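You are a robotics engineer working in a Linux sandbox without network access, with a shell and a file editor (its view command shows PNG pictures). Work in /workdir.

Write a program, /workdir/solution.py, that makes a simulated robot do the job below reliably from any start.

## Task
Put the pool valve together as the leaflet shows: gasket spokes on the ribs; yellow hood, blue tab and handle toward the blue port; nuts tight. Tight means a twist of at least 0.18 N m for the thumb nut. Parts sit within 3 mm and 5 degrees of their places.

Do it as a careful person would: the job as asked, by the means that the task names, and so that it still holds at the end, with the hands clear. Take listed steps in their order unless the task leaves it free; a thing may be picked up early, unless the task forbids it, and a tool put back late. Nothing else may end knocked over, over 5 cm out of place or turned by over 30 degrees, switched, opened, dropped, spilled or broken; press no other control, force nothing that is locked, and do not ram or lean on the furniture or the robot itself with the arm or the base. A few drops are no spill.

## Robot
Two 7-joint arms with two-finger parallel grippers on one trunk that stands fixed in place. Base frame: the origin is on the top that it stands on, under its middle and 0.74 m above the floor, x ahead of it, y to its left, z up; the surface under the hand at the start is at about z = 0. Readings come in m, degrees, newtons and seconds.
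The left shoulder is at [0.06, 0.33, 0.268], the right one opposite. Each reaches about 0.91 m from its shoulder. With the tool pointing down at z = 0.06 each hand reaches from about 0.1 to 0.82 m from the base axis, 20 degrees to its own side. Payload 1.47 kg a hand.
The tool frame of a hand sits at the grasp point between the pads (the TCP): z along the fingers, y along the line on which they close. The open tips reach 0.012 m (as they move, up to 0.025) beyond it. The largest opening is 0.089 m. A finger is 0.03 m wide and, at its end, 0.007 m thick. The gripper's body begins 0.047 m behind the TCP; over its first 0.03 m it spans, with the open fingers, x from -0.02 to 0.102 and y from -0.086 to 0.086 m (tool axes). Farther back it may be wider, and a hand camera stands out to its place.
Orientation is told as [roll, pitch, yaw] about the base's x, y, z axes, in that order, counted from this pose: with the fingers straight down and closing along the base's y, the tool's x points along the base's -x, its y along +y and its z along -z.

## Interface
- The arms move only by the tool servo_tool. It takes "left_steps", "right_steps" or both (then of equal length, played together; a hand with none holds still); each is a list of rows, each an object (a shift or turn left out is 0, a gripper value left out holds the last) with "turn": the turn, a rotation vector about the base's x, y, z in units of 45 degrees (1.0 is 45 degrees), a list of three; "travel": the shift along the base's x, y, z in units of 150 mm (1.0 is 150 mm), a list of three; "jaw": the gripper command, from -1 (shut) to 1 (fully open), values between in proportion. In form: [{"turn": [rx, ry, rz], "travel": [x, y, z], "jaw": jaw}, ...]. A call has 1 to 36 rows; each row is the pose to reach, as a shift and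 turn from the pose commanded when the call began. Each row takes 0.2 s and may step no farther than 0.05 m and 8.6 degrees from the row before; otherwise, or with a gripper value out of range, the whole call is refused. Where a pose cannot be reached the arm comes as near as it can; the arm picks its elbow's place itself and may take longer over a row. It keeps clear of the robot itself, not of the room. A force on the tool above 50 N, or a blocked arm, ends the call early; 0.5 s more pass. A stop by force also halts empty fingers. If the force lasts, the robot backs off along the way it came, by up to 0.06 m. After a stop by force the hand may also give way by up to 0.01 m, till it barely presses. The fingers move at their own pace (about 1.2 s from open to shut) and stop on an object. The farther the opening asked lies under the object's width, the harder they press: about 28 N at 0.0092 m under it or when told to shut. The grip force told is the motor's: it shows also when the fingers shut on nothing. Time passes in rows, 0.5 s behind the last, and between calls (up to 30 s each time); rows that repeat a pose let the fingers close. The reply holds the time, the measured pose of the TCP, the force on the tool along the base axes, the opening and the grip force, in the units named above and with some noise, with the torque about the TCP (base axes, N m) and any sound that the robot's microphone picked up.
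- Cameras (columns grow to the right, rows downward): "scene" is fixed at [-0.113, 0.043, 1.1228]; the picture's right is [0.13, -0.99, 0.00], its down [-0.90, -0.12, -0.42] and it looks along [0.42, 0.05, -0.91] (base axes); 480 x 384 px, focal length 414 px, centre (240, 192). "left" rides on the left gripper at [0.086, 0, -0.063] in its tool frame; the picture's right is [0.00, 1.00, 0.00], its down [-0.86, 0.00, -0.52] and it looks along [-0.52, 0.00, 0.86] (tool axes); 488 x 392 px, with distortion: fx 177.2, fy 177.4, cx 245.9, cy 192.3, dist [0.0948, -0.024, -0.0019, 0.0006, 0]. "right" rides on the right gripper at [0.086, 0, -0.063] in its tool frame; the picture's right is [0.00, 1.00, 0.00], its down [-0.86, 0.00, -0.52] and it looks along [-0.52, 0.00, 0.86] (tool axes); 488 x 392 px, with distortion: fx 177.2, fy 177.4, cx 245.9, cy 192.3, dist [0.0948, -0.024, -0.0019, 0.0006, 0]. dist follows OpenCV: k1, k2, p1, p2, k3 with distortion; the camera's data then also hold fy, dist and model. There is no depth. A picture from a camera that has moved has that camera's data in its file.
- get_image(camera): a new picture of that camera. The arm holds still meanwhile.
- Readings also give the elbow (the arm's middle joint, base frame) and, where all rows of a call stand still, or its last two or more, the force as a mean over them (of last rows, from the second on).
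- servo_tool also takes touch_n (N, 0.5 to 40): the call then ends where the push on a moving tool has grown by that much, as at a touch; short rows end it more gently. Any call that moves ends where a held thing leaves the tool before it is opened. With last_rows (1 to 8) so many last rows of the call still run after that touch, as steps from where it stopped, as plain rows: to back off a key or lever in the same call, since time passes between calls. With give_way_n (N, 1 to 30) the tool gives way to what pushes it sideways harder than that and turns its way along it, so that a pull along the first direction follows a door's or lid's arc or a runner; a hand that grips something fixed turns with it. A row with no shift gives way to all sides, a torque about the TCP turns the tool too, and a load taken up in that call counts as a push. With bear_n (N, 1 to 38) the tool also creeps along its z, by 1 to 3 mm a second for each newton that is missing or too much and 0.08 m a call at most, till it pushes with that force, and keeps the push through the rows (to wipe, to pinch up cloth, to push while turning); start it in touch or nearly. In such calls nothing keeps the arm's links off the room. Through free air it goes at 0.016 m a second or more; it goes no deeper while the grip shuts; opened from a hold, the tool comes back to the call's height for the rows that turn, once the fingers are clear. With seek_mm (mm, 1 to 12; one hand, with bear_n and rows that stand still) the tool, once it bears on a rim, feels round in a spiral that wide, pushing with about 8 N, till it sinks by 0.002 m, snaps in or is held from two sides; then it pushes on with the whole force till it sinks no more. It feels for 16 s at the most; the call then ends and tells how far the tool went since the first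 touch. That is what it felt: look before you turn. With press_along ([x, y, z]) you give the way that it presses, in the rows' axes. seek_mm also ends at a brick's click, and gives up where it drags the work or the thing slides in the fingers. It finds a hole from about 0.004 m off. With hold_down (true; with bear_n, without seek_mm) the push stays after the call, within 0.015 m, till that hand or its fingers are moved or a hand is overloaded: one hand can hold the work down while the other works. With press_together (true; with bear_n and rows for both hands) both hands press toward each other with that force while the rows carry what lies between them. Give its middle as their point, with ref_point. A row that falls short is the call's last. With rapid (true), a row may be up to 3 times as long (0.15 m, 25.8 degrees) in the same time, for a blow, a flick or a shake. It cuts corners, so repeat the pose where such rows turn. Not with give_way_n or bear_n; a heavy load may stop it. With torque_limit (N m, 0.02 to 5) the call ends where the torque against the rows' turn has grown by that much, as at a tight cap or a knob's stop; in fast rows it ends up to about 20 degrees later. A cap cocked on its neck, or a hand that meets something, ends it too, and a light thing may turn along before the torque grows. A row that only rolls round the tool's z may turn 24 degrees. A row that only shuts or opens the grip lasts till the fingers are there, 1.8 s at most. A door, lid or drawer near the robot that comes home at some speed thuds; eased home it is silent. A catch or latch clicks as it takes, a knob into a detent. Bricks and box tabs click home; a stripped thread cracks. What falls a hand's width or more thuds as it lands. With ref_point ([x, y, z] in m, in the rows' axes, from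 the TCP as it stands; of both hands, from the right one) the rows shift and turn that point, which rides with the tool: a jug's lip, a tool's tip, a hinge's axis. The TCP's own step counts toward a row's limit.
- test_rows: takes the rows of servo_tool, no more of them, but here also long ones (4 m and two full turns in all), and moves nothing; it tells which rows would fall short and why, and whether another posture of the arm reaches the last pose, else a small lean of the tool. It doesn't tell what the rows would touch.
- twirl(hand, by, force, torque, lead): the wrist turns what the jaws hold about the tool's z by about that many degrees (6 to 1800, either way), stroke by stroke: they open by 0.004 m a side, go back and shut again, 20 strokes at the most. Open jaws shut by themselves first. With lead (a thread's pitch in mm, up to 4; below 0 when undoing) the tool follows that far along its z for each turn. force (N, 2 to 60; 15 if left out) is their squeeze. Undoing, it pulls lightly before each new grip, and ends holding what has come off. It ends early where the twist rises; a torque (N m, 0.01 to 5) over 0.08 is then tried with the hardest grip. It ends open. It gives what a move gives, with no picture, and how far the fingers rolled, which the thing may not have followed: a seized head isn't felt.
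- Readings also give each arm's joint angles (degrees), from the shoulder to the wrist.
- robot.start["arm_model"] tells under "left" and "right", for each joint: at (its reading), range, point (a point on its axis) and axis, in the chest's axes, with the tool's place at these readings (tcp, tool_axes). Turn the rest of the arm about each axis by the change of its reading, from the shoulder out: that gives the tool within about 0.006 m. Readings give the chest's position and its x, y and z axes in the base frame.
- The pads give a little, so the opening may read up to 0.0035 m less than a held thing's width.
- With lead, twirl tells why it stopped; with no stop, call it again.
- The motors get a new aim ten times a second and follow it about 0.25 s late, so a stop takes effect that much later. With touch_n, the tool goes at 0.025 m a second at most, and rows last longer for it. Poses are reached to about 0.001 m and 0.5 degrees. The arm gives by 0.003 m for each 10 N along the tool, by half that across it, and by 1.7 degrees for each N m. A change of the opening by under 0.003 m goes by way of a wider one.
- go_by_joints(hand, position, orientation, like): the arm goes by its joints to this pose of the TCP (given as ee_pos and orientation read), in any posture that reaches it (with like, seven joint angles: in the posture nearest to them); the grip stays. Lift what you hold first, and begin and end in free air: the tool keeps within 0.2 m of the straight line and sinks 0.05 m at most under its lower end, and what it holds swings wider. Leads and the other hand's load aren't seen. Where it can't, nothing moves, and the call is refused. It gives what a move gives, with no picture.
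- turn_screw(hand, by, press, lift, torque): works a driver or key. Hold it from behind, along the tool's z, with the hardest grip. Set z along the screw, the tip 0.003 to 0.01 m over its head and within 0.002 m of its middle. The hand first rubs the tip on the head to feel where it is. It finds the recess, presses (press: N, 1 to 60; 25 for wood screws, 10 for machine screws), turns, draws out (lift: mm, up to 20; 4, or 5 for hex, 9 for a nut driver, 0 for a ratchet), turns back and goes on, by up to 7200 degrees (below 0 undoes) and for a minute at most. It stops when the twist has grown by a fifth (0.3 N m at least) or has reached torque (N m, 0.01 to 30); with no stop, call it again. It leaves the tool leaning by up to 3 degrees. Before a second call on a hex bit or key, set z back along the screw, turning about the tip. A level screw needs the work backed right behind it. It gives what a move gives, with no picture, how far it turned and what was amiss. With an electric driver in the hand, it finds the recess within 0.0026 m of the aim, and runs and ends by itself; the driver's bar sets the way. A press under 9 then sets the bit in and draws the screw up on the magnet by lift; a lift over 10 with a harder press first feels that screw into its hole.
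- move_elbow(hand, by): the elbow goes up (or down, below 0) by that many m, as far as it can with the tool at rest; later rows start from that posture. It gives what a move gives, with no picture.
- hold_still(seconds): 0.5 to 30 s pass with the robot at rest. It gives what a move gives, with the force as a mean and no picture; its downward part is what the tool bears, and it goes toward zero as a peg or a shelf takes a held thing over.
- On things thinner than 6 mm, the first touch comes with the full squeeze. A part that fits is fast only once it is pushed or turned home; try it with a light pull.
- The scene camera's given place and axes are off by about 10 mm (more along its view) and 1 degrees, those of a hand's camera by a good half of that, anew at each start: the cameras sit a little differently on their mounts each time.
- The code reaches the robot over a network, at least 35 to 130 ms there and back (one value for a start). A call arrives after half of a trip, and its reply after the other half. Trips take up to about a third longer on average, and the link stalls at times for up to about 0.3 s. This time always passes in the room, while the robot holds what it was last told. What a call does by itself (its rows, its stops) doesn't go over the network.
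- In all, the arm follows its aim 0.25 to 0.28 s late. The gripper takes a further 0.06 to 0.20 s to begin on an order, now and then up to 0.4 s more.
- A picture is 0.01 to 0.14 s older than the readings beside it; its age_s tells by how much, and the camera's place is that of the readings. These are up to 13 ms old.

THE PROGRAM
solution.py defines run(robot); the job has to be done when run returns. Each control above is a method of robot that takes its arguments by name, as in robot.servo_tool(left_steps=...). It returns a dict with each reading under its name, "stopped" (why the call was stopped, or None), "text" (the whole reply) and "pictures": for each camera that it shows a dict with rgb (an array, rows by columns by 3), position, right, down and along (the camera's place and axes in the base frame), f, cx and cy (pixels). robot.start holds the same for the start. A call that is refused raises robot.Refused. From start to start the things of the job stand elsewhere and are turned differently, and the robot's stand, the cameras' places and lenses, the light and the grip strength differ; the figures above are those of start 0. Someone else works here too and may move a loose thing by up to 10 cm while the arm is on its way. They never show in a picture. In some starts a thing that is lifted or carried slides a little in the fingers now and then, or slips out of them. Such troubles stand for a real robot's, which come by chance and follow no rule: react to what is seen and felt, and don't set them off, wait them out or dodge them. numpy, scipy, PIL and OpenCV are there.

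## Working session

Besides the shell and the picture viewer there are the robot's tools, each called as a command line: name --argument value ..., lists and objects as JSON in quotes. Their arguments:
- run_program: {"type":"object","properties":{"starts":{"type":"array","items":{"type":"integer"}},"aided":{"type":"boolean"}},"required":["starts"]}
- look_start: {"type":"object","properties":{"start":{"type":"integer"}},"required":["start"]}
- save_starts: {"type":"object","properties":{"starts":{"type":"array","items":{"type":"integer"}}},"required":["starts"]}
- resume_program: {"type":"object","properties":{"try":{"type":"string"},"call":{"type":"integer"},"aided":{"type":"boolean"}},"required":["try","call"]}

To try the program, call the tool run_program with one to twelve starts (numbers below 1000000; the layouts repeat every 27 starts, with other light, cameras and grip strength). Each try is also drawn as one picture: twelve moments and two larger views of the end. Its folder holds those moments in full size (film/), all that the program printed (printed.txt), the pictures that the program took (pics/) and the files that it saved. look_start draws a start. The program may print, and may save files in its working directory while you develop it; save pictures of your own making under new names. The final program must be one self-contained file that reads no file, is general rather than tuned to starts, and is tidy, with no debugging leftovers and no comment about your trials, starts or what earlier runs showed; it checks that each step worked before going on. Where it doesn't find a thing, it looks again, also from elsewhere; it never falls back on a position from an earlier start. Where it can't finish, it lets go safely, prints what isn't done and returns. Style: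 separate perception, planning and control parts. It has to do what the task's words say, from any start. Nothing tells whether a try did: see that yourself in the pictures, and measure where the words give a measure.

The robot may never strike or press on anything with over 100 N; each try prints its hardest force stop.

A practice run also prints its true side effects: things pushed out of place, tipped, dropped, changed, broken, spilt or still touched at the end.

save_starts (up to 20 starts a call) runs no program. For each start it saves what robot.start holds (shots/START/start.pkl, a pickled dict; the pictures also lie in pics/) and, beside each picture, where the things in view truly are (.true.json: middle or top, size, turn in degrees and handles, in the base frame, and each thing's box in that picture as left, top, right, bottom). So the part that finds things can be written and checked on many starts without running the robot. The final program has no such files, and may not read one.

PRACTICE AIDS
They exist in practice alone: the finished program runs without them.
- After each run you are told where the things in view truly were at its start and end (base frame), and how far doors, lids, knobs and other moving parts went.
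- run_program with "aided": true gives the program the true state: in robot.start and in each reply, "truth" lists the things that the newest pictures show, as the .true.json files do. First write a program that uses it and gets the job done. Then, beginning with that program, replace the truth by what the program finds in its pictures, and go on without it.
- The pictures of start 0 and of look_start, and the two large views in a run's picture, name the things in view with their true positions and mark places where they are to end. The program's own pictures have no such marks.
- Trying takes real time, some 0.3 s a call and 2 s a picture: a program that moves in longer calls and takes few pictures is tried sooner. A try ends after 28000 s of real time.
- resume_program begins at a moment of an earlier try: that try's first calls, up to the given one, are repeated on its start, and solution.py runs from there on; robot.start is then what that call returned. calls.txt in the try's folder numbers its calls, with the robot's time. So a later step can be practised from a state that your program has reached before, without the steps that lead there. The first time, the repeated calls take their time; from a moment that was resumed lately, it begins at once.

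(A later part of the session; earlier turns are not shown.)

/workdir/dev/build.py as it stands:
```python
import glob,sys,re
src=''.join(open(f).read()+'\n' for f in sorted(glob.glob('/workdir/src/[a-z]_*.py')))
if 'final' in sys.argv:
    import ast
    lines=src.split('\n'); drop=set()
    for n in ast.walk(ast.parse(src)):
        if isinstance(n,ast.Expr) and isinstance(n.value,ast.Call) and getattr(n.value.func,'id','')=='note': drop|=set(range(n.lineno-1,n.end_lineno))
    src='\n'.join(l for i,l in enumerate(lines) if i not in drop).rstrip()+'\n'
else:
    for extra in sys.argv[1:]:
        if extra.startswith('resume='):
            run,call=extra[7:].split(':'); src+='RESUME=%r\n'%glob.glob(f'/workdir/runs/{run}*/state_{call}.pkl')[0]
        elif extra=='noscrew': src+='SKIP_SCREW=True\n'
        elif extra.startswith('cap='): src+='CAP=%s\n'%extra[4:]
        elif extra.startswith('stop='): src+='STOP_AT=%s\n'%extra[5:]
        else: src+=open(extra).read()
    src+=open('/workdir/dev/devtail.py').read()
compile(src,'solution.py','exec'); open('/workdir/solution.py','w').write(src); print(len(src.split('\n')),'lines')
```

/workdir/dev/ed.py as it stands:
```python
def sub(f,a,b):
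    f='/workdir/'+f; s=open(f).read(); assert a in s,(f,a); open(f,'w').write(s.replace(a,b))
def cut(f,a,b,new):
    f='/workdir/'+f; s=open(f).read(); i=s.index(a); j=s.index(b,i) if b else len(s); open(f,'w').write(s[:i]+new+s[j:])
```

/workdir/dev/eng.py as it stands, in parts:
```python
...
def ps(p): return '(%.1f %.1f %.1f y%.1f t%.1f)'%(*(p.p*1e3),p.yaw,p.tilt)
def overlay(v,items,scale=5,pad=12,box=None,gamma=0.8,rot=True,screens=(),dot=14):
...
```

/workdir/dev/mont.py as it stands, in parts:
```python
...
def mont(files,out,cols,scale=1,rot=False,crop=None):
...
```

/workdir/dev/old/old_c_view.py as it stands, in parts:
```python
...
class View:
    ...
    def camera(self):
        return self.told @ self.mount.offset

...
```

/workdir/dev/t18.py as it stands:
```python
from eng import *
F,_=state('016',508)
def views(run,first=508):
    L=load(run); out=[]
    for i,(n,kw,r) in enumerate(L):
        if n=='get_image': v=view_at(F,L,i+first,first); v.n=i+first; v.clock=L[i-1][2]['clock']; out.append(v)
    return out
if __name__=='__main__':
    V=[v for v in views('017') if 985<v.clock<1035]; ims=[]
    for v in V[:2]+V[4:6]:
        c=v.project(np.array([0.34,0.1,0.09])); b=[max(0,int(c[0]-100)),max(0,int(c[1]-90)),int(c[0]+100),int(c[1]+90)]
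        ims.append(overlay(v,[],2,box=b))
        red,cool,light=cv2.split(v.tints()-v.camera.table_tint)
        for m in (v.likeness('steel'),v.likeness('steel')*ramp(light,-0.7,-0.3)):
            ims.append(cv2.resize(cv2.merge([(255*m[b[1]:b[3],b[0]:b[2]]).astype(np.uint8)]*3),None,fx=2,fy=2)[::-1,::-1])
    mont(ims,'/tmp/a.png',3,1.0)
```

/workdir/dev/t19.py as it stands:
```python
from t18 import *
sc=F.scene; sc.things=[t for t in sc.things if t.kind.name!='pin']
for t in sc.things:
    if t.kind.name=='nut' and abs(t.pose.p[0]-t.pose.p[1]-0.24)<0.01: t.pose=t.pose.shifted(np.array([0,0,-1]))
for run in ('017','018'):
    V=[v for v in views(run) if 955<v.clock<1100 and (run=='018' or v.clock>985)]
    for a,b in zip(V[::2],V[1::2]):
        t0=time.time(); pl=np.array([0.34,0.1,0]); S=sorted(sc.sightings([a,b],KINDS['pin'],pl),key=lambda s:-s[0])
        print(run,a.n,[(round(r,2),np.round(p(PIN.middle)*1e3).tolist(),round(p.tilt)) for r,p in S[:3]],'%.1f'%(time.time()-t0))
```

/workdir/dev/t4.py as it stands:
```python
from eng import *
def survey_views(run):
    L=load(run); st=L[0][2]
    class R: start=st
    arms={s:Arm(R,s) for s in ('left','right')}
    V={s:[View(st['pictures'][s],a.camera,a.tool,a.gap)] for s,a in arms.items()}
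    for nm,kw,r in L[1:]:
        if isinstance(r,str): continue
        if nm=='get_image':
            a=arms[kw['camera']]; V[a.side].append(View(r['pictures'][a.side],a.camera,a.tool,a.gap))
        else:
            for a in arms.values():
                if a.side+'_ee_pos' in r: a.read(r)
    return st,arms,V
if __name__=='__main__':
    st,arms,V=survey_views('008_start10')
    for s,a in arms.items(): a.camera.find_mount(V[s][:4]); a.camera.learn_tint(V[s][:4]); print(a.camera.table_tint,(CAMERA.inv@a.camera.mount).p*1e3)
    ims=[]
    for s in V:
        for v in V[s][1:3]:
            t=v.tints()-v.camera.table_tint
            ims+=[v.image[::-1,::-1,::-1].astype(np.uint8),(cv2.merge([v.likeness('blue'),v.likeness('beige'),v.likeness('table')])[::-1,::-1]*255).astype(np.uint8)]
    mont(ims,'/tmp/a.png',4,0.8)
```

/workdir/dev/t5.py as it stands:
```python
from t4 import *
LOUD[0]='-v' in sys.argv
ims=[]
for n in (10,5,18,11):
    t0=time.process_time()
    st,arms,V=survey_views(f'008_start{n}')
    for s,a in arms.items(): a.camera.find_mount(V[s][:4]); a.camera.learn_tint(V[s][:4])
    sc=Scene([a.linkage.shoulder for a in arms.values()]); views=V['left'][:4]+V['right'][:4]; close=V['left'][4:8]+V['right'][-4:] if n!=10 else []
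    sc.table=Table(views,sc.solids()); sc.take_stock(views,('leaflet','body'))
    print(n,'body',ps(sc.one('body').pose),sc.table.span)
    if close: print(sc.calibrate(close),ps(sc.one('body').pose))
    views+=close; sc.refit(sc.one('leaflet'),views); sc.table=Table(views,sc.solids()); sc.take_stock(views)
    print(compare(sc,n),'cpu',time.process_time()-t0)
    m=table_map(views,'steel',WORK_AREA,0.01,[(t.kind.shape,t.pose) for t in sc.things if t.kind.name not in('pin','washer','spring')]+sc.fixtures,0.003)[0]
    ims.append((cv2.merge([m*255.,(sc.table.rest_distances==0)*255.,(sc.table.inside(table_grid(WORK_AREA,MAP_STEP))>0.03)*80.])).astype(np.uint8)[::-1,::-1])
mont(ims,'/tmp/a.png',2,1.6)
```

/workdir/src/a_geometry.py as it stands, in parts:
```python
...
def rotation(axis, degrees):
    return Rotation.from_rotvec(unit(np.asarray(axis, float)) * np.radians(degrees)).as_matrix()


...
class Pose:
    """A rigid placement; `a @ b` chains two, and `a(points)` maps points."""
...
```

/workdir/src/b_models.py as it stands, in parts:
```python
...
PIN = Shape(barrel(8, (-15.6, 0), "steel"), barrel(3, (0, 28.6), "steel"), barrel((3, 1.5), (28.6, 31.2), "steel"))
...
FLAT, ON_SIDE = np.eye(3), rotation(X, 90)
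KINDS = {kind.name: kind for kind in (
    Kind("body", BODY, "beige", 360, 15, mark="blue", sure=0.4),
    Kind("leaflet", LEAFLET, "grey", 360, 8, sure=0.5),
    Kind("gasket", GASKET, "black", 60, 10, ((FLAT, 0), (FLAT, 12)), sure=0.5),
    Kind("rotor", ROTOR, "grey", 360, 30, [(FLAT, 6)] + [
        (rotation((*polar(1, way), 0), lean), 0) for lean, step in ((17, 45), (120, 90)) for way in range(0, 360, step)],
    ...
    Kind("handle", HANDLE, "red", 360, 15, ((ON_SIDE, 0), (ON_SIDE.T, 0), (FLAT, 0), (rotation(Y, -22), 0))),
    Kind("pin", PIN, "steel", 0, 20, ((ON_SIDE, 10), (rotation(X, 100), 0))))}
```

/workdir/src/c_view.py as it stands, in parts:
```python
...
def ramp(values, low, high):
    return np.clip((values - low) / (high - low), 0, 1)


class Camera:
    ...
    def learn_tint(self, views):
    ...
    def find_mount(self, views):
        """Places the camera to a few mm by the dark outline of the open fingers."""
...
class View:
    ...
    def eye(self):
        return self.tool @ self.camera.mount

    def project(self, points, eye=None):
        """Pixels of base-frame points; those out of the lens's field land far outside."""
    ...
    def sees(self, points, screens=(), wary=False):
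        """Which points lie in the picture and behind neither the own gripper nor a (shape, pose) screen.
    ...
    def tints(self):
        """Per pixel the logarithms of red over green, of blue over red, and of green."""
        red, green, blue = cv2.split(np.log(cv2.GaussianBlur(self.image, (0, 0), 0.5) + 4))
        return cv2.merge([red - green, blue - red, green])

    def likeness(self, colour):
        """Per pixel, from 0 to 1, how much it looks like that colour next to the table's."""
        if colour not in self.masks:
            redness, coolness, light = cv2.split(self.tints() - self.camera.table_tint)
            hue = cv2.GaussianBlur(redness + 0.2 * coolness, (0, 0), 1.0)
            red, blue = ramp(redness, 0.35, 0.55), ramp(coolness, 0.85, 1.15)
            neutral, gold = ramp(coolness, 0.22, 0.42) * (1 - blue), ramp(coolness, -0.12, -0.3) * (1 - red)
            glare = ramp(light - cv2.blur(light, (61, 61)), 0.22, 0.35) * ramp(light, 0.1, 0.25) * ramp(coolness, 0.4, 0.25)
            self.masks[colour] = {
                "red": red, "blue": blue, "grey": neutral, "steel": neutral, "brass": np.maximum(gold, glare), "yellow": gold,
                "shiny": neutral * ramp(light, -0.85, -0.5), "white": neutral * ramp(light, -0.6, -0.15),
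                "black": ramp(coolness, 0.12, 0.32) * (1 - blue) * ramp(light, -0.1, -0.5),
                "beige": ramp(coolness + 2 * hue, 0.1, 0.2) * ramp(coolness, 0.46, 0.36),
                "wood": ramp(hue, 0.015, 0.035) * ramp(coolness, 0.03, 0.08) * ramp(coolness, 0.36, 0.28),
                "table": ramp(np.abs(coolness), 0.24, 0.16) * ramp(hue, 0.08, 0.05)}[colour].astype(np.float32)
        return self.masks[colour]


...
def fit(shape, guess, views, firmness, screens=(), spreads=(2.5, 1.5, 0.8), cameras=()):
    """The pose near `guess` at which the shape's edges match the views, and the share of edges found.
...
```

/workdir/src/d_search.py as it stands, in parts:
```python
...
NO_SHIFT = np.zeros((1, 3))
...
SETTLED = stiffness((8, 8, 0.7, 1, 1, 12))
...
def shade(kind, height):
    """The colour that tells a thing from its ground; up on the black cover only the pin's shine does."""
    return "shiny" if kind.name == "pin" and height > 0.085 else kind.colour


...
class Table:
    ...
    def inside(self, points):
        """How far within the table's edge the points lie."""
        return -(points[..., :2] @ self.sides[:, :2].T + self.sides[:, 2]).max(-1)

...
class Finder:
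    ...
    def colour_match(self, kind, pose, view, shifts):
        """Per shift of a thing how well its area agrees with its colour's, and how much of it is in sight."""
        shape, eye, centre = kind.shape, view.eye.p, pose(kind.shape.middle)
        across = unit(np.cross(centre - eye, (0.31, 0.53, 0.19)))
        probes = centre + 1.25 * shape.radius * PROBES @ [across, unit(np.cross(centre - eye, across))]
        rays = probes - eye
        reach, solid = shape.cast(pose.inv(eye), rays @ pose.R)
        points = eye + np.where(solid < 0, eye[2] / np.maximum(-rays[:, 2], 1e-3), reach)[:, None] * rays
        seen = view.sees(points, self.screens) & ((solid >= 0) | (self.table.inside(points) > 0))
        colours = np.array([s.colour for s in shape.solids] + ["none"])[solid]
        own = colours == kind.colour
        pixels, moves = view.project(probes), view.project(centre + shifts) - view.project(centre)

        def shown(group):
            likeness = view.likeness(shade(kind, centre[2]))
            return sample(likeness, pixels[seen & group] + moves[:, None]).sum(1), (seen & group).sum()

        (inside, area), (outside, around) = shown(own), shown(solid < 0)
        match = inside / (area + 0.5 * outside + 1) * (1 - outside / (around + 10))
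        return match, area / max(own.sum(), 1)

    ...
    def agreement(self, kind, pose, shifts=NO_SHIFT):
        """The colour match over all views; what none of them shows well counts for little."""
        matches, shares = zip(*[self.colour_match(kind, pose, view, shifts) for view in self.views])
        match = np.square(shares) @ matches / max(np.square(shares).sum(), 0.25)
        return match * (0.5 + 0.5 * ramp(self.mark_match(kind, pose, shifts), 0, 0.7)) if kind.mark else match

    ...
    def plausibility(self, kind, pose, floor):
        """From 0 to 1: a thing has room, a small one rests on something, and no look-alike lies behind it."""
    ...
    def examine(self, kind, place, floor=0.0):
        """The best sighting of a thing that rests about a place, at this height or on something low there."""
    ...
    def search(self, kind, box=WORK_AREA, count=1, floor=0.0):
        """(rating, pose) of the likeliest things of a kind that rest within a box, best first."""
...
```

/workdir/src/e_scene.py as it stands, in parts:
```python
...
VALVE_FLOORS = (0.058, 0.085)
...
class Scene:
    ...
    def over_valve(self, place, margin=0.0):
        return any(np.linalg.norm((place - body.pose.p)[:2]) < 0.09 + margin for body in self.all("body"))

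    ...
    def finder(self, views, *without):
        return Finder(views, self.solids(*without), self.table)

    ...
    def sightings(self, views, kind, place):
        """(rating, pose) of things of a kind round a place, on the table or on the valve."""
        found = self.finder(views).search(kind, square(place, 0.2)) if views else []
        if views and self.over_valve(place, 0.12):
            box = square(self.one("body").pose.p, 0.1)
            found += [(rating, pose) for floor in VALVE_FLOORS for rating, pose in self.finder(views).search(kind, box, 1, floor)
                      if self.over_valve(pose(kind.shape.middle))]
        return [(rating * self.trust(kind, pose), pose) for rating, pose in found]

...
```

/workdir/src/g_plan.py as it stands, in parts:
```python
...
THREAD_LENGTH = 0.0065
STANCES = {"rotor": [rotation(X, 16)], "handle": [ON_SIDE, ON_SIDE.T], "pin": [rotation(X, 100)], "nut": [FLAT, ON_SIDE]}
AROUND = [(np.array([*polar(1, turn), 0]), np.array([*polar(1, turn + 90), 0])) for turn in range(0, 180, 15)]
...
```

```bash
cd /workdir/dev && cat > t20.py <<'EOF'
from t18 import *
V=[v for v in views('018') if 955<v.clock<1100]; ims=[]
P=np.array([0.452,-0.069,0.008])
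for v in V:
    if not v.sees(P[None])[0]: continue
    c=v.project(P); b=[max(0,int(c[0]-30)),max(0,int(c[1]-30)),int(c[0]+30),int(c[1]+30)]
    ims.append(overlay(v,[],4,box=b))
    m=v.likeness('steel'); ims.append(cv2.resize(cv2.merge([(255*m[b[1]:b[3],b[0]:b[2]]).astype(np.uint8)]*3),None,fx=4,fy=4)[::-1,::-1])
    print(v.n,np.linalg.norm(v.eye.p-P))
mont(ims[:24],'/tmp/a.png',6,1.0)
sc=F.scene
for t in sc.things: print(t.kind.name,ps(t.pose),t.placed)
EOF
python3 t20.py
```

```text
528 0.3274597533336398
531 0.33367551667730344
534 0.24480456670722778
545 0.3926045959508449
555 0.32610305555825525
558 0.35619243794692373
564 0.3059778589589877
567 0.24261185754738576
leaflet (676.9 47.7 -1.9 y-86.0 t3.3) False
body (340.1 100.0 -0.6 y-90.0 t0.0) False
cover (339.7 99.7 83.5 y-90.0 t0.4) True
rotor (339.3 99.4 58.8 y-89.2 t1.1) True
gasket (340.1 100.0 53.0 y-29.4 t1.7) True
handle (340.1 100.0 126.4 y-90.0 t0.0) True
nut (287.1 46.9 92.5 y0.0 t0.0) True
nut (393.1 153.1 92.4 y0.0 t0.0) True
nut (393.1 47.0 92.5 y0.0 t0.0) True
washer (340.8 100.5 78.5 y0.0 t2.4) True
spring (341.1 100.0 82.4 y0.0 t1.6) True
pin (422.9 -162.0 17.1 y62.1 t88.7) False
nut (287.0 153.0 92.4 y0.0 t0.0) True
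```

View /tmp/a.png

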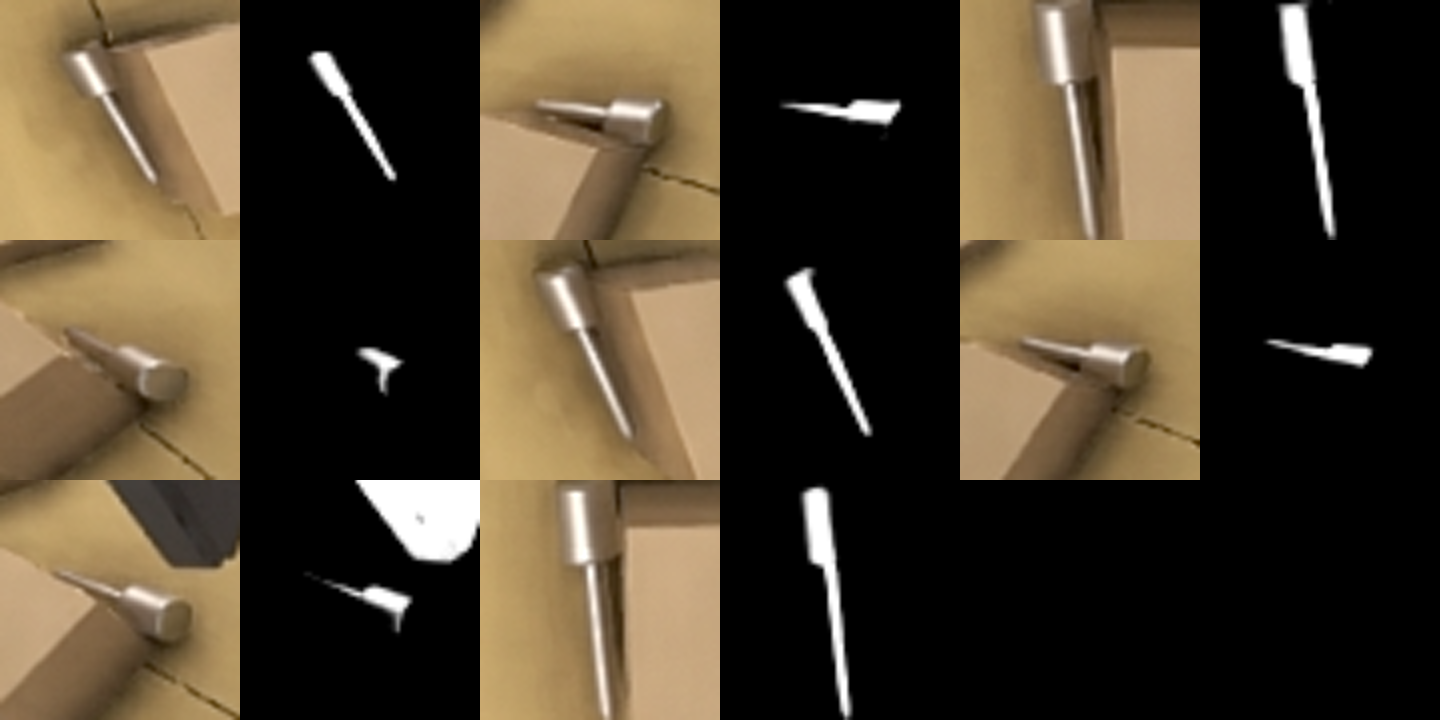

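```bash
cd /workdir/dev && cat > t21.py <<'EOF'
from t18 import *
V={v.n:v for v in views('018')}; ims=[]
sc=F.scene; sc.things=[t for t in sc.things if t.kind.name!='pin']
P=np.array([0.452,-0.069,0.008]); K=KINDS['pin']
for pair in ((528,531),(531,534),(555,558),(564,567)):
    f=sc.finder([V[n] for n in pair]); r,p=f.examine(K,P*(1,1,0))
    q,s=fit(PIN,p,f.views,SETTLED,f.screens)
    print(pair,r,ps(p),p(PIN.middle)*1e3,'agree',f.agreement(K,p),'supp',s,'plaus',f.plausibility(K,p,0), [np.round(f.colour_match(K,p,v,NO_SHIFT)[0],2) for v in f.views])
    for v in f.views: ims.append(overlay(v,[(PIN,p)],250,dot=20))
for n in (534,567,555):
    v=V[n]; c=v.project(P); b=[max(0,int(c[0]-30)),max(0,int(c[1]-30)),int(c[0]+30),int(c[1]+30)]
    red,cool,light=cv2.split(v.tints()-v.camera.table_tint)
    for m in (ramp(cool,0,0.6),ramp(red+0.2*cool,-0.1,0.2)):
        ims.append(cv2.resize(cv2.merge([(255*m[b[1]:b[3],b[0]:b[2]]).astype(np.uint8)]*3),None,fx=4,fy=4)[::-1,::-1])
mont(ims,'/tmp/a.png',4,1.0)
EOF
python3 t21.py
```

```text
(528, 531) 0.2775668526862901 (447.5 -64.0 7.3 y23.8 t100.1) [450.59 -71.08   5.95] agree [0.35] supp 0.232357631500588 plaus 1.0 [array([0.37]), array([0.33])]
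(531, 534) 0.23835494894416703 (453.6 -63.5 7.5 y-0.4 t100.1) [453.53 -71.15   6.14] agree [0.3] supp 0.33424610624703693 plaus 1.0 [array([0.28]), array([0.33])]
(555, 558) 0.247363280734276 (448.2 -61.9 7.7 y20.0 t99.4) [450.88 -69.18   6.44] agree [0.34] supp 0.2282371610849912 plaus 1.0 [array([0.4]), array([0.29])]
(564, 567) 0.22962164298064547 (452.3 -64.2 6.8 y-0.1 t101.5) [452.27 -71.8    5.24] agree [0.3] supp 0.276942586550158 plaus 1.0 [array([0.23]), array([0.36])]
```

View /tmp/a.png

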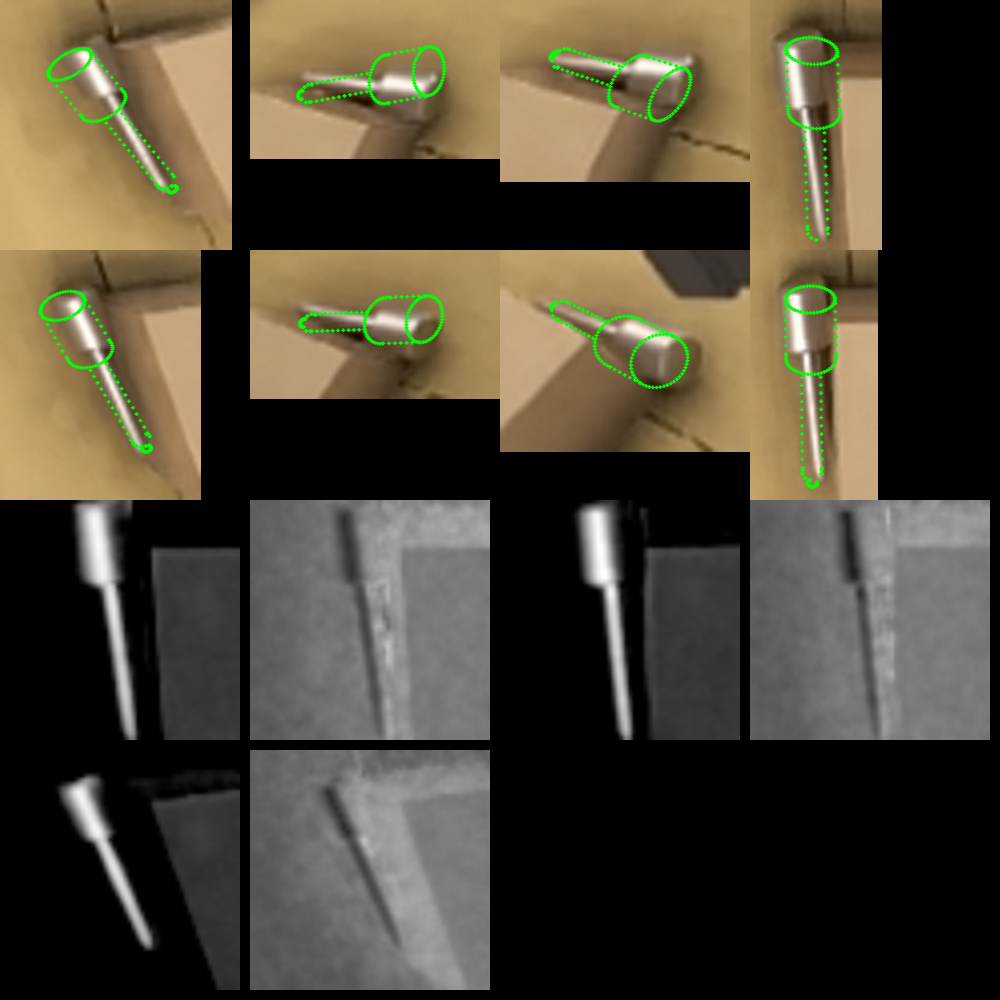

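```bash
cd /workdir && cat > /tmp/e5.py <<'EOF'
import sys; sys.path.append('/workdir/dev')
from ed import *
sub('src/b_models.py','((ON_SIDE, 10), (rotation(X, 100), 0))','((ON_SIDE, 10), (ON_SIDE, 0))')
sub('src/g_plan.py','"pin": [rotation(X, 100)]','"pin": [ON_SIDE]')
EOF
python3 /tmp/e5.py && cd dev && python3 t21.py && python3 t19.py
```

```text
(528, 531) 0.29500041956406464 (452.7 -60.8 7.4 y2.8 t92.5) [453.06 -68.63   7.05] agree [0.36] supp 0.3265705320821878 plaus 1.0 [array([0.43]), array([0.28])]
(531, 534) 0.25984034732882877 (452.0 -62.7 7.1 y0.4 t89.9) [452.03 -70.47   7.14] agree [0.35] supp 0.23126930529363848 plaus 1.0 [array([0.32]), array([0.38])]
(555, 558) 0.27222883102559275 (452.5 -61.7 7.1 y1.3 t90.1) [452.69 -69.54   7.08] agree [0.35] supp 0.2498418038078155 plaus 1.0 [array([0.44]), array([0.26])]
(564, 567) 0.2103940735891971 (452.7 -64.9 7.1 y0.9 t88.9) [452.85 -72.74   7.22] agree [0.28] supp 0.26001085794623763 plaus 1.0 [array([0.22]), array([0.34])]
017 555 [(np.float64(0.73), [301.0, 134.0, 100.0], 89), (np.float64(0.3), [288.0, 77.0, 100.0], 91)] 1.2
017 561 [(np.float64(0.38), [323.0, 59.0, 99.0], 88), (np.float64(0.22), [348.0, 11.0, 101.0], 91), (np.float64(0.18), [406.0, 94.0, 98.0], 89)] 2.6
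017 567 [(np.float64(0.69), [301.0, 133.0, 100.0], 88), (np.float64(0.29), [383.0, 110.0, 99.0], 89)] 1.4
017 573 [(np.float64(0.35), [328.0, 57.0, 100.0], 90), (np.float64(0.23), [349.0, 12.0, 101.0], 91), (np.float64(0.2), [378.0, 88.0, 99.0], 91)] 2.7
017 579 [(np.float64(0.45), [296.0, 118.0, 111.0], 87), (np.float64(0.45), [319.0, 143.0, 100.0], 90)] 2.3
017 585 [(np.float64(0.67), [300.0, 134.0, 100.0], 90), (np.float64(0.4), [292.0, 110.0, 100.0], 90)] 1.9
017 591 [(np.float64(0.34), [324.0, 53.0, 102.0], 89), (np.float64(0.28), [404.0, 163.0, 17.0], 91), (np.float64(0.17), [406.0, 94.0, 100.0], 90)] 3.1
018 528 [(np.float64(0.31), [340.0, 148.0, 99.0], 90), (np.float64(0.31), [453.0, -68.0, 7.0], 92), (np.float64(0.3), [387.0, 110.0, 99.0], 89)] 3.8
018 534 [(np.float64(0.48), [323.0, 55.0, 101.0], 88), (np.float64(0.26), [450.0, -68.0, 9.0], 90), (np.float64(0.23), [406.0, 93.0, 99.0], 94)] 2.5
018 542 [(np.float64(0.52), [342.0, 158.0, 98.0], 92), (np.float64(0.48), [285.0, 72.0, 100.0], 91), (np.float64(0.39), [292.0, 113.0, 100.0], 91)] 2.3
018 548 [(np.float64(0.54), [276.0, 80.0, 100.0], 89), (np.float64(0.25), [323.0, 147.0, 100.0], 90), (np.float64(0.23), [387.0, 91.0, 100.0], 88)] 2.1
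018 555 [(np.float64(0.36), [341.0, 136.0, 101.0], 91), (np.float64(0.29), [384.0, 110.0, 100.0], 90), (np.float64(0.27), [452.0, -70.0, 7.0], 90)] 2.6
018 561 [(np.float64(0.48), [327.0, 46.0, 100.0], 90), (np.float64(0.36), [349.0, 12.0, 101.0], 91), (np.float64(0.26), [405.0, 93.0, 100.0], 91)] 3.3
018 567 [(np.float64(0.46), [331.0, 49.0, 100.0], 90), (np.float64(0.26), [451.0, -73.0, 10.0], 89), (np.float64(0.25), [406.0, 92.0, 100.0], 89)] 2.8
```

```bash
cd /workdir && cat > /tmp/e6.py <<'EOF'
import sys; sys.path.append('/workdir/dev')
from ed import *
sub('src/c_view.py','''"shiny": neutral * ramp(light, -0.85, -0.5), "white"''','''"chrome": np.maximum(neutral, cv2.dilate(neutral, np.ones((3, 3))) * ramp(coolness, 0.02, 0.2)),
                "shiny": neutral * ramp(light, -0.85, -0.5), "white"''')
sub('src/d_search.py','''return "shiny" if kind.name == "pin" and height > 0.085 else kind.colour''','''return kind.colour if kind.name != "pin" else "shiny" if height > 0.085 else "chrome"''')
EOF
python3 /tmp/e6.py && cd dev && export OPENBLAS_NUM_THREADS=1 && (python3 t5.py -v > /tmp/t5.out 2>&1 &) ; python3 t21.py; sleep 75; grep -v "stock \(nut\|leaf\|body\|cover\|rotor\|gasket\|handle\)" /tmp/t5.out
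```

```text
(528, 531) 0.47225220099769694 (451.1 -60.5 6.7 y5.1 t91.8) [451.75 -68.28   6.44] agree [0.56] supp 0.3401590490651912 plaus 1.0 [array([0.61]), array([0.5])]
(531, 534) 0.36194390970371815 (452.0 -62.7 7.1 y0.4 t89.9) [452.03 -70.47   7.14] agree [0.49] supp 0.23126930529363848 plaus 1.0 [array([0.45]), array([0.53])]
(555, 558) 0.38680862412523115 (452.5 -61.7 7.1 y1.3 t90.1) [452.69 -69.54   7.08] agree [0.5] supp 0.2498418038078155 plaus 1.0 [array([0.61]), array([0.39])]
(564, 567) 0.32805944415231353 (451.7 -63.3 6.8 y1.3 t89.9) [451.87 -71.09   6.77] agree [0.43] supp 0.26814558821569834 plaus 1.0 [array([0.36]), array([0.51])]
10 body (290.9 -45.0 1.6 y-90.5 t0.8) (np.float64(-0.7119999999999999), np.float64(0.6120000000000013))
stock spring 0.66 (303.9 -233.7 5.5 y-0.0 t1.4)
stock pin 0.5 (418.2 -377.8 17.3 y79.2 t87.4)
leaf 630/4 cove 12/5 roto 9/0 gask 2/0 hand 6/-3 nut 5/0 nut 6/180 nut 6/179 nut 7/179 spri 305/1 pin 6/-3 MISSING ['washer'] cpu 19.241688267
5 body (243.1 199.9 3.5 y-90.3 t0.2) (np.float64(-0.45599999999999963), np.float64(0.8360000000000015))
0.5188441041611694 (240.0 200.0 -0.0 y-90.0 t0.0)
stock spring 0.75 (428.6 548.1 -0.5 y0.0 t0.4)
stock pin 0.62 (445.1 -110.5 19.1 y76.1 t89.9)
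stock washer 0.51 (331.4 397.9 0.3 y-0.0 t1.0)
leaf 10/3 cove 18/2 roto 1/1 gask 1/1 hand 1/-0 nut 1/0 nut 1/1 nut 2/1 nut 1/1 spri 1/0 pin 1/-0 wash 1/1 MISSING [] cpu 13.628266392999997
18 body (341.5 101.5 4.1 y-90.1 t0.6) (np.float64(-0.5719999999999997), np.float64(0.7520000000000014))
0.45899256482235845 (340.1 100.0 0.0 y-90.0 t0.0)
stock washer 0.72 (447.4 225.3 13.7 y0.0 t5.3)
stock spring 0.67 (190.4 174.8 -0.2 y0.0 t1.8)
stock pin 0.64 (678.2 716.1 19.1 y33.4 t90.0)
leaf 4/1 cove 1/0 roto 1/-0 gask 2/-4 hand 1/1 nut 3/1 nut 1/1 nut 1/1 nut 2/0 wash 1/-2 spri 1/2 pin 985/-0 MISSING [] cpu 15.050446747000002
11 body (286.9 -248.4 3.2 y-90.2 t0.9) (np.float64(-0.84), np.float64(0.40400000000000114))
0.4293302753965004 (289.9 -250.0 -0.0 y-90.1 t0.0)
stock washer 0.74 (427.0 -164.6 -0.4 y0.0 t0.7)
stock spring 0.7 (182.6 -67.9 -1.1 y0.0 t1.4)
stock pin 0.56 (384.4 -524.9 18.1 y94.6 t86.5)
leaf 4/1 cove 1/0 roto 2/0 gask 3/-5 hand 2/-0 nut 2/0 nut 1/0 nut 1/0 nut 2/0 wash 1/1 spri 1/1 pin 1/-3 MISSING [] cpu 19.746535258
```

```bash
cd /workdir/dev && cat > t22.py <<'EOF'
from t4 import *
st,arms,V=survey_views('008_start18')
for s,a in arms.items(): a.camera.find_mount(V[s][:4]); a.camera.learn_tint(V[s][:4])
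views=V['left'][:8]+V['right'][:4]+V['right'][-4:]; P=np.array([0.678,0.71,0.018]); ims=[]
for v in views:
    if not v.sees(P[None])[0]: continue
    c=v.project(P); b=[max(0,int(c[0]-50)),max(0,int(c[1]-50)),int(c[0]+50),int(c[1]+50)]
    ims.append(overlay(v,[(PIN,Pose(P,rotation(Z,33)@ON_SIDE))],3,box=b,dot=8))
mont(ims,'/tmp/a.png',4,1.0)
EOF
python3 t22.py
```

```text
(no output)
```

View /tmp/a.png

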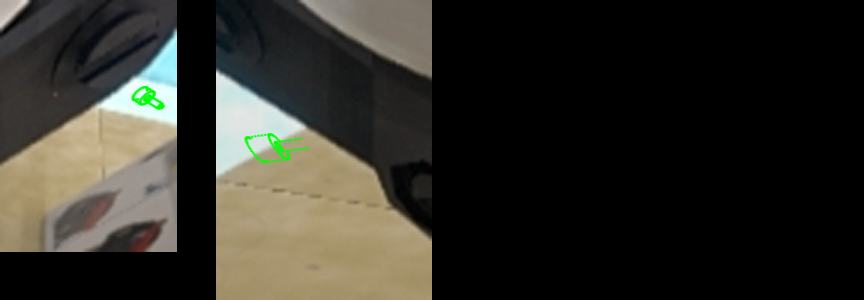

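```bash
cd /workdir && cat > /tmp/e7.py <<'EOF'
import sys; sys.path.append('/workdir/dev')
from ed import *
sub('src/d_search.py','''        points = eye + np.where(solid < 0, eye[2] / np.maximum(-rays[:, 2], 1e-3), reach)[:, None] * rays
        seen = view.sees(points, self.screens) & ((solid >= 0) | (self.table.inside(points) > 0))
''','''        ground = eye + eye[2] / np.maximum(-rays[:, 2:], 1e-3) * rays
        points = np.where(solid[:, None] < 0, ground, eye + np.minimum(reach, 9)[:, None] * rays)
        seen = view.sees(points, self.screens) & ((self.table.inside(ground) > 0) | (solid >= 0) & (not shape.small))
''')
sub('src/e_scene.py','''            found += [(rating, pose) for floor in VALVE_FLOORS for rating, pose in self.finder(views).search(kind, box, 1, floor)
                      if self.over_valve(pose(kind.shape.middle))]''','''            found += [(rating * ramp(rating, 0.3, 0.65), pose) for floor in VALVE_FLOORS
                      for rating, pose in self.finder(views).search(kind, box, 1, floor) if self.over_valve(pose(kind.shape.middle))]''')
EOF
python3 /tmp/e7.py && cd dev && export OPENBLAS_NUM_THREADS=1 && (python3 t5.py -v > /tmp/t5.out 2>&1 &) ; python3 t19.py; sleep 40; grep -v "stock \(nut\|leaf\|body\|cover\|rotor\|gasket\|handle\)" /tmp/t5.out
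```

```text
017 555 [(np.float64(0.73), [301.0, 134.0, 100.0], 89), (np.float64(0.0), [288.0, 77.0, 100.0], 91)] 1.2
017 561 [(np.float64(0.09), [323.0, 59.0, 99.0], 88), (np.float64(0.0), [348.0, 11.0, 101.0], 91), (np.float64(0.0), [406.0, 94.0, 98.0], 89)] 2.4
017 567 [(np.float64(0.69), [301.0, 133.0, 100.0], 88), (np.float64(0.0), [383.0, 110.0, 99.0], 89)] 1.1
017 573 [(np.float64(0.06), [328.0, 57.0, 100.0], 90), (np.float64(0.0), [349.0, 12.0, 101.0], 91), (np.float64(0.0), [378.0, 88.0, 99.0], 91)] 3.4
017 579 [(np.float64(0.2), [296.0, 118.0, 111.0], 87), (np.float64(0.2), [319.0, 143.0, 100.0], 90)] 2.2
017 585 [(np.float64(0.67), [300.0, 134.0, 100.0], 90), (np.float64(0.11), [292.0, 110.0, 100.0], 90)] 1.9
017 591 [(np.float64(0.03), [324.0, 53.0, 102.0], 89), (np.float64(0.0), [406.0, 94.0, 100.0], 90)] 3.0
018 528 [(np.float64(0.47), [452.0, -68.0, 7.0], 92), (np.float64(0.01), [340.0, 148.0, 99.0], 90), (np.float64(0.0), [387.0, 110.0, 99.0], 89)] 3.7
018 534 [(np.float64(0.34), [452.0, -68.0, 18.0], 90), (np.float64(0.25), [323.0, 55.0, 101.0], 88), (np.float64(0.0), [406.0, 93.0, 99.0], 94)] 3.4
018 542 [(np.float64(0.33), [342.0, 158.0, 98.0], 92), (np.float64(0.24), [285.0, 72.0, 100.0], 91), (np.float64(0.23), [451.0, -69.0, 8.0], 90)] 2.7
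018 548 [(np.float64(0.36), [276.0, 80.0, 100.0], 89), (np.float64(0.0), [323.0, 147.0, 100.0], 90), (np.float64(0.0), [387.0, 91.0, 100.0], 88)] 2.6
018 555 [(np.float64(0.38), [452.0, -69.0, 7.0], 90), (np.float64(0.06), [341.0, 136.0, 101.0], 91), (np.float64(0.0), [384.0, 110.0, 100.0], 90)] 2.4
018 561 [(np.float64(0.33), [452.0, -70.0, 7.0], 89), (np.float64(0.24), [327.0, 46.0, 100.0], 90), (np.float64(0.06), [349.0, 12.0, 101.0], 91)] 3.3
018 567 [(np.float64(0.36), [452.0, -69.0, 19.0], 91), (np.float64(0.22), [331.0, 49.0, 100.0], 90), (np.float64(0.0), [406.0, 92.0, 100.0], 89)] 1.9
10 body (290.9 -45.0 1.6 y-90.5 t0.8) (np.float64(-0.7119999999999999), np.float64(0.6120000000000013))
stock spring 0.66 (303.9 -233.7 5.5 y-0.0 t1.4)
stock pin 0.5 (418.2 -377.8 17.3 y79.2 t87.4)
leaf 630/4 cove 12/5 roto 9/0 gask 2/0 hand 6/-3 nut 5/0 nut 6/180 nut 6/179 nut 7/179 spri 305/1 pin 6/-3 MISSING ['washer'] cpu 19.608503019
5 body (243.1 199.9 3.5 y-90.3 t0.2) (np.float64(-0.45599999999999963), np.float64(0.8360000000000015))
0.5188441041611694 (240.0 200.0 -0.0 y-90.0 t0.0)
stock spring 0.75 (428.6 548.1 -0.5 y0.0 t0.4)
stock pin 0.62 (445.1 -110.5 19.1 y76.1 t89.9)
stock washer 0.51 (331.4 397.9 0.3 y-0.0 t1.0)
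leaf 10/3 cove 18/2 roto 1/1 gask 1/1 hand 1/-0 nut 1/0 nut 1/1 nut 2/1 nut 1/1 spri 1/0 pin 1/-0 wash 1/1 MISSING [] cpu 14.317528045999996
18 body (341.5 101.5 4.1 y-90.1 t0.6) (np.float64(-0.5719999999999997), np.float64(0.7520000000000014))
0.45899256482235845 (340.1 100.0 0.0 y-90.0 t0.0)
stock washer 0.72 (447.4 225.3 13.7 y0.0 t5.3)
stock spring 0.67 (190.4 174.8 -0.2 y0.0 t1.8)
stock pin 0.6 (443.6 -242.7 18.4 y55.2 t88.0)
leaf 4/1 cove 1/0 roto 1/-0 gask 2/-4 hand 1/1 nut 3/1 nut 1/1 nut 1/1 nut 2/0 wash 1/-2 spri 1/2 pin 1/-2 MISSING [] cpu 14.564719393999994
11 body (286.9 -248.4 3.2 y-90.2 t0.9) (np.float64(-0.84), np.float64(0.40400000000000114))
0.4293302753965004 (289.9 -250.0 -0.0 y-90.1 t0.0)
stock washer 0.74 (427.0 -164.6 -0.4 y0.0 t0.7)
stock spring 0.7 (182.6 -67.9 -1.1 y0.0 t1.4)
stock pin 0.56 (384.4 -524.9 18.1 y94.6 t86.5)
leaf 4/1 cove 1/0 roto 2/0 gask 3/-5 hand 2/-0 nut 2/0 nut 1/0 nut 1/0 nut 2/0 wash 1/1 spri 1/1 pin 1/-3 MISSING [] cpu 22.184483925000002
```

```bash
cd /workdir && sed -i 's/((ON_SIDE, 10), (ON_SIDE, 0)))/((ON_SIDE, 10), (ON_SIDE, 0)), sure=0.5)/' src/b_models.py && tail -2 src/b_models.py && python3 dev/build.py noscrew cap=220
```

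```text
    Kind("handle", HANDLE, "red", 360, 15, ((ON_SIDE, 0), (ON_SIDE.T, 0), (FLAT, 0), (rotation(Y, -22), 0))),
    Kind("pin", PIN, "steel", 0, 20, ((ON_SIDE, 10), (ON_SIDE, 0)), sure=0.5))}
2079 lines
```

run_program --starts '[1,2,3,6]' --aided true

```text
start 1: the program ran to its end; ended at 586 s after 375 calls; force stops 0; side effects: none; picture: runs/019_start1/film.png
truly, at the start (base frame, m): spoked gasket middle [0.478, 0.114, 0.004], turned -43.0 degrees; valve rotor middle [0.369, 0.273, 0.055], turned 73.0 degrees; thrust washer middle [0.324, 0.485, 0.003], turned -4.0 degrees; valve spring middle [0.562, 0.316, 0.012], turned 75.0 degrees; valve cover middle [0.195, -0.125, 0.021], turned -102.0 degrees; valve handle middle [0.467, -0.255, 0.013], turned -10.0 degrees; handle pin middle [0.467, -0.371, 0.018], turned -69.0 degrees; thumb nut middle [0.334, -0.488, 0.009], turned -87.0 degrees; thumb nut middle [0.335, -0.37, 0.009], turned -143.0 degrees; thumb nut middle [0.565, -0.349, 0.009], turned 38.0 degrees; thumb nut middle [0.272, -0.348, 0.009], turned 37.0 degrees; gasket rest middle [0.34, 0.21, 0.006], turned -90.0 degrees; pin holder middle [0.467, -0.371, 0.009], turned -69.0 degrees; handle rest middle [0.48, -0.174, 0.017], turned -90.0 degrees; leaflet middle [0.686, -0.05, 0.133], turned -90.0 degrees
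truly, at the end (base frame, m): valve rotor middle [0.341, 0.0, 0.097], turned -90.0 degrees; valve cover middle [0.341, -0.008, 0.106], turned -90.0 degrees; valve handle middle [0.342, -0.046, 0.123], turned -89.0 degrees; handle pin middle [0.335, 0.0, 0.138], turned -89.0 degrees; thumb nut middle [0.287, -0.053, 0.108], turned -15.0 degrees; thumb nut middle [0.287, 0.053, 0.108], turned -55.0 degrees; thumb nut middle [0.393, 0.053, 0.108], turned 82.0 degrees; thumb nut middle [0.393, -0.053, 0.108], turned 67.0 degrees; rotor rest middle [0.34, 0.36, 0.011], turned -90.0 degrees; gasket rest middle [0.34, 0.21, 0.006], turned -90.0 degrees; handle rest middle [0.48, -0.174, 0.017], turned -90.0 degrees; leaflet middle [0.686, -0.05, 0.133], turned -90.0 degrees
Setback: the fingers missed the handle.
The valve is assembled.
END clock 586 real 813

start 2: the program ran to its end; ended at 770 s after 421 calls; force stops 0; side effects: valve handle is still touched; picture: runs/019_start2/film.png
truly, at the start (base frame, m): spoked gasket middle [0.177, 0.148, 0.004], turned -147.0 degrees; valve rotor middle [0.233, 0.416, 0.052], turned -131.0 degrees; thrust washer middle [0.52, 0.24, 0.003], turned 132.0 degrees; valve spring middle [0.422, 0.104, 0.012], turned 114.0 degrees; valve cover middle [0.16, -0.135, 0.021], turned -84.0 degrees; valve handle middle [0.414, -0.081, 0.03], turned -113.0 degrees; handle pin middle [0.319, -0.271, 0.018], turned -59.0 degrees; thumb nut middle [0.275, -0.404, 0.009], turned -88.0 degrees; thumb nut middle [0.397, -0.429, 0.009], turned 121.0 degrees; thumb nut middle [0.201, -0.463, 0.009], turned 141.0 degrees; thumb nut middle [0.159, -0.529, 0.009], turned -114.0 degrees; handle rest middle [0.432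, -0.039, 0.017], turned -113.0 degrees; leaflet middle [0.613, -0.044, 0.133], turned -89.0 degrees; gasket rest middle [0.29, 0.21, 0.006], turned -90.0 degrees; bud vase middle [0.235, -1.04, 0.029], turned -90.0 degrees
truly, at the end (base frame, m): valve rotor middle [0.29, 0.001, 0.097], turned -90.0 degrees; valve cover middle [0.291, -0.007, 0.106], turned -90.0 degrees; valve handle middle [0.28, -0.057, 0.138], turned 86.0 degrees; handle pin middle [0.319, -0.271, 0.018], turned -59.0 degrees; thumb nut middle [0.343, -0.053, 0.108], turned -114.0 degrees; thumb nut middle [0.237, 0.053, 0.108], turned -164.0 degrees; thumb nut middle [0.343, 0.053, 0.108], turned 112.0 degrees; thumb nut middle [0.237, -0.053, 0.108], turned -9.0 degrees; handle rest middle [0.432, -0.039, 0.017], turned -113.0 degrees; gasket rest middle [0.29, 0.21, 0.006], turned -90.0 degrees; pin holder middle [0.319, -0.271, 0.009], turned -59.0 degrees; leaflet middle [0.613, -0.044, 0.133], turned -89.0 degrees; rotor rest middle [0.291, 0.334, 0.011], turned -69.0 degrees
Setback: the fingers missed the spring.
Setback: the nut slipped out of the fingers.
Setback: the handle did not go in.
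Setback: the handle did not go in.
Setback: the handle did not go in.
^^^^^^^^^^^^^^^^^^^^^^^^^^^^^^^^^^^^^^^^^^^^^^^^^^^^^
  File "solution.py", line 1444, in move
    return self.play(spaced(self.tool, waypoints, speed), **options)
           ~~~~~~~~~^^^^^^^^^^^^^^^^^^^^^^^^^^^^^^^^^^^^^^^^^^^^^^^^
  File "solution.py", line 1438, in play
    if not self.read(self.robot.servo_tool(**{self.side + "_steps": rows}, **options)):
                     ~~~~~~~~~~~~~~~~~~~~~^^^^^^^^^^^^^^^^^^^^^^^^^^^^^^^^^^^^^^^^^^^
  File "solution.py", line 2023, in call
    if _CLOCK[0] - _STEP[0] > globals().get('CAP', 330): raise SystemError('step too long')
                                                         ^^^^^^^^^^^^^^^^^^^^^^^^^^^^^^^^^^
SystemError: step too long

END clock 770 real 1420

start 3: the program ran to its end; ended at 505 s after 342 calls; force stops 0; side effects: none; picture: runs/019_start3/film.png
truly, at the start (base frame, m): spoked gasket middle [0.462, 0.061, 0.004], turned -4.0 degrees; valve rotor middle [0.182, 0.127, 0.052], turned -38.0 degrees; thrust washer middle [0.518, 0.259, 0.003], turned 148.0 degrees; valve spring middle [0.218, -0.021, 0.012], turned 17.0 degrees; valve cover middle [0.305, -0.311, 0.021], turned -107.0 degrees; valve handle middle [0.484, -0.197, 0.03], turned -104.0 degrees; handle pin middle [0.543, -0.468, 0.018], turned -70.0 degrees; thumb nut middle [0.375, -0.584, 0.009], turned 127.0 degrees; thumb nut middle [0.356, -0.476, 0.009], turned -144.0 degrees; thumb nut middle [0.554, -0.57, 0.009], turned -164.0 degrees; thumb nut middle [0.601, -0.323, 0.009], turned -106.0 degrees; pin holder middle [0.543, -0.468, 0.009], turned -70.0 degrees; leaflet middle [0.661, -0.061, 0.133], turned -96.0 degrees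; handle rest middle [0.495, -0.152, 0.017], turned -104.0 degrees; gasket rest middle [0.34, 0.11, 0.006], turned -90.0 degrees
truly, at the end (base frame, m): valve rotor middle [0.341, -0.1, 0.097], turned -90.0 degrees; valve cover middle [0.341, -0.108, 0.106], turned -90.0 degrees; valve handle middle [0.34, -0.146, 0.123], turned -91.0 degrees; handle pin middle [0.335, -0.1, 0.138], turned -94.0 degrees; thumb nut middle [0.393, -0.047, 0.108], turned -145.0 degrees; thumb nut middle [0.287, -0.047, 0.108], turned -68.0 degrees; thumb nut middle [0.287, -0.153, 0.108], turned -85.0 degrees; thumb nut middle [0.393, -0.153, 0.108], turned 45.0 degrees; handle rest middle [0.495, -0.152, 0.017], turned -104.0 degrees; rotor rest middle [0.231, 0.229, 0.011], turned -79.0 degrees; gasket rest middle [0.34, 0.11, 0.006], turned -90.0 degrees; leaflet middle [0.661, -0.061, 0.133], turned -96.0 degrees
The valve is assembled.
END clock 505 real 685

start 6: the program ran to its end; ended at 744 s after 478 calls; force stops 0; side effects: none; picture: runs/019_start6/film.png
truly, at the start (base frame, m): spoked gasket middle [0.316, 0.308, 0.015], turned 35.0 degrees; valve rotor middle [0.531, 0.458, 0.052], turned -117.0 degrees; thrust washer middle [0.503, 0.318, 0.003], turned -159.0 degrees; valve spring middle [0.284, 0.555, 0.012], turned -94.0 degrees; valve cover middle [0.23, -0.099, 0.021], turned 78.0 degrees; valve handle middle [0.484, 0.099, 0.013], turned 96.0 degrees; handle pin middle [0.42, -0.188, 0.018], turned -109.0 degrees; thumb nut middle [0.517, -0.222, 0.009], turned 18.0 degrees; thumb nut middle [0.327, -0.306, 0.009], turned -105.0 degrees; thumb nut middle [0.26, -0.259, 0.009], turned 128.0 degrees; thumb nut middle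 [0.227, -0.379, 0.009], turned -140.0 degrees; pin holder middle [0.42, -0.188, 0.009], turned -109.0 degrees; handle rest middle [0.48, -0.074, 0.017], turned -90.0 degrees; leaflet middle [0.667, 0.164, 0.133], turned -82.0 degrees; gasket rest middle [0.289, 0.341, 0.006], turned -86.0 degrees
truly, at the end (base frame, m): valve rotor middle [0.341, 0.1, 0.097], turned -89.0 degrees; valve cover middle [0.341, 0.092, 0.106], turned -90.0 degrees; valve handle middle [0.341, 0.055, 0.123], turned -89.0 degrees; handle pin middle [0.332, 0.1, 0.138], turned -88.0 degrees; thumb nut middle [0.393, 0.047, 0.108], turned 48.0 degrees; thumb nut middle [0.393, 0.153, 0.108], turned -51.0 degrees; thumb nut middle [0.287, 0.153, 0.108], turned 158.0 degrees; thumb nut middle [0.287, 0.047, 0.108], turned 174.0 degrees; rotor rest middle [0.34, 0.46, 0.011], turned -90.0 degrees; handle rest middle [0.48, -0.074, 0.017], turned -90.0 degrees; gasket rest middle [0.289, 0.341, 0.006], turned -85.0 degrees; leaflet middle [0.667, 0.164, 0.133], turned -82.0 degrees; pin holder middle [0.419, -0.188, 0.009], turned -108.0 degrees
Setback: the fingers missed the handle.
Setback: the pin does not sit right.
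The valve is assembled.
END clock 744 real 991
```

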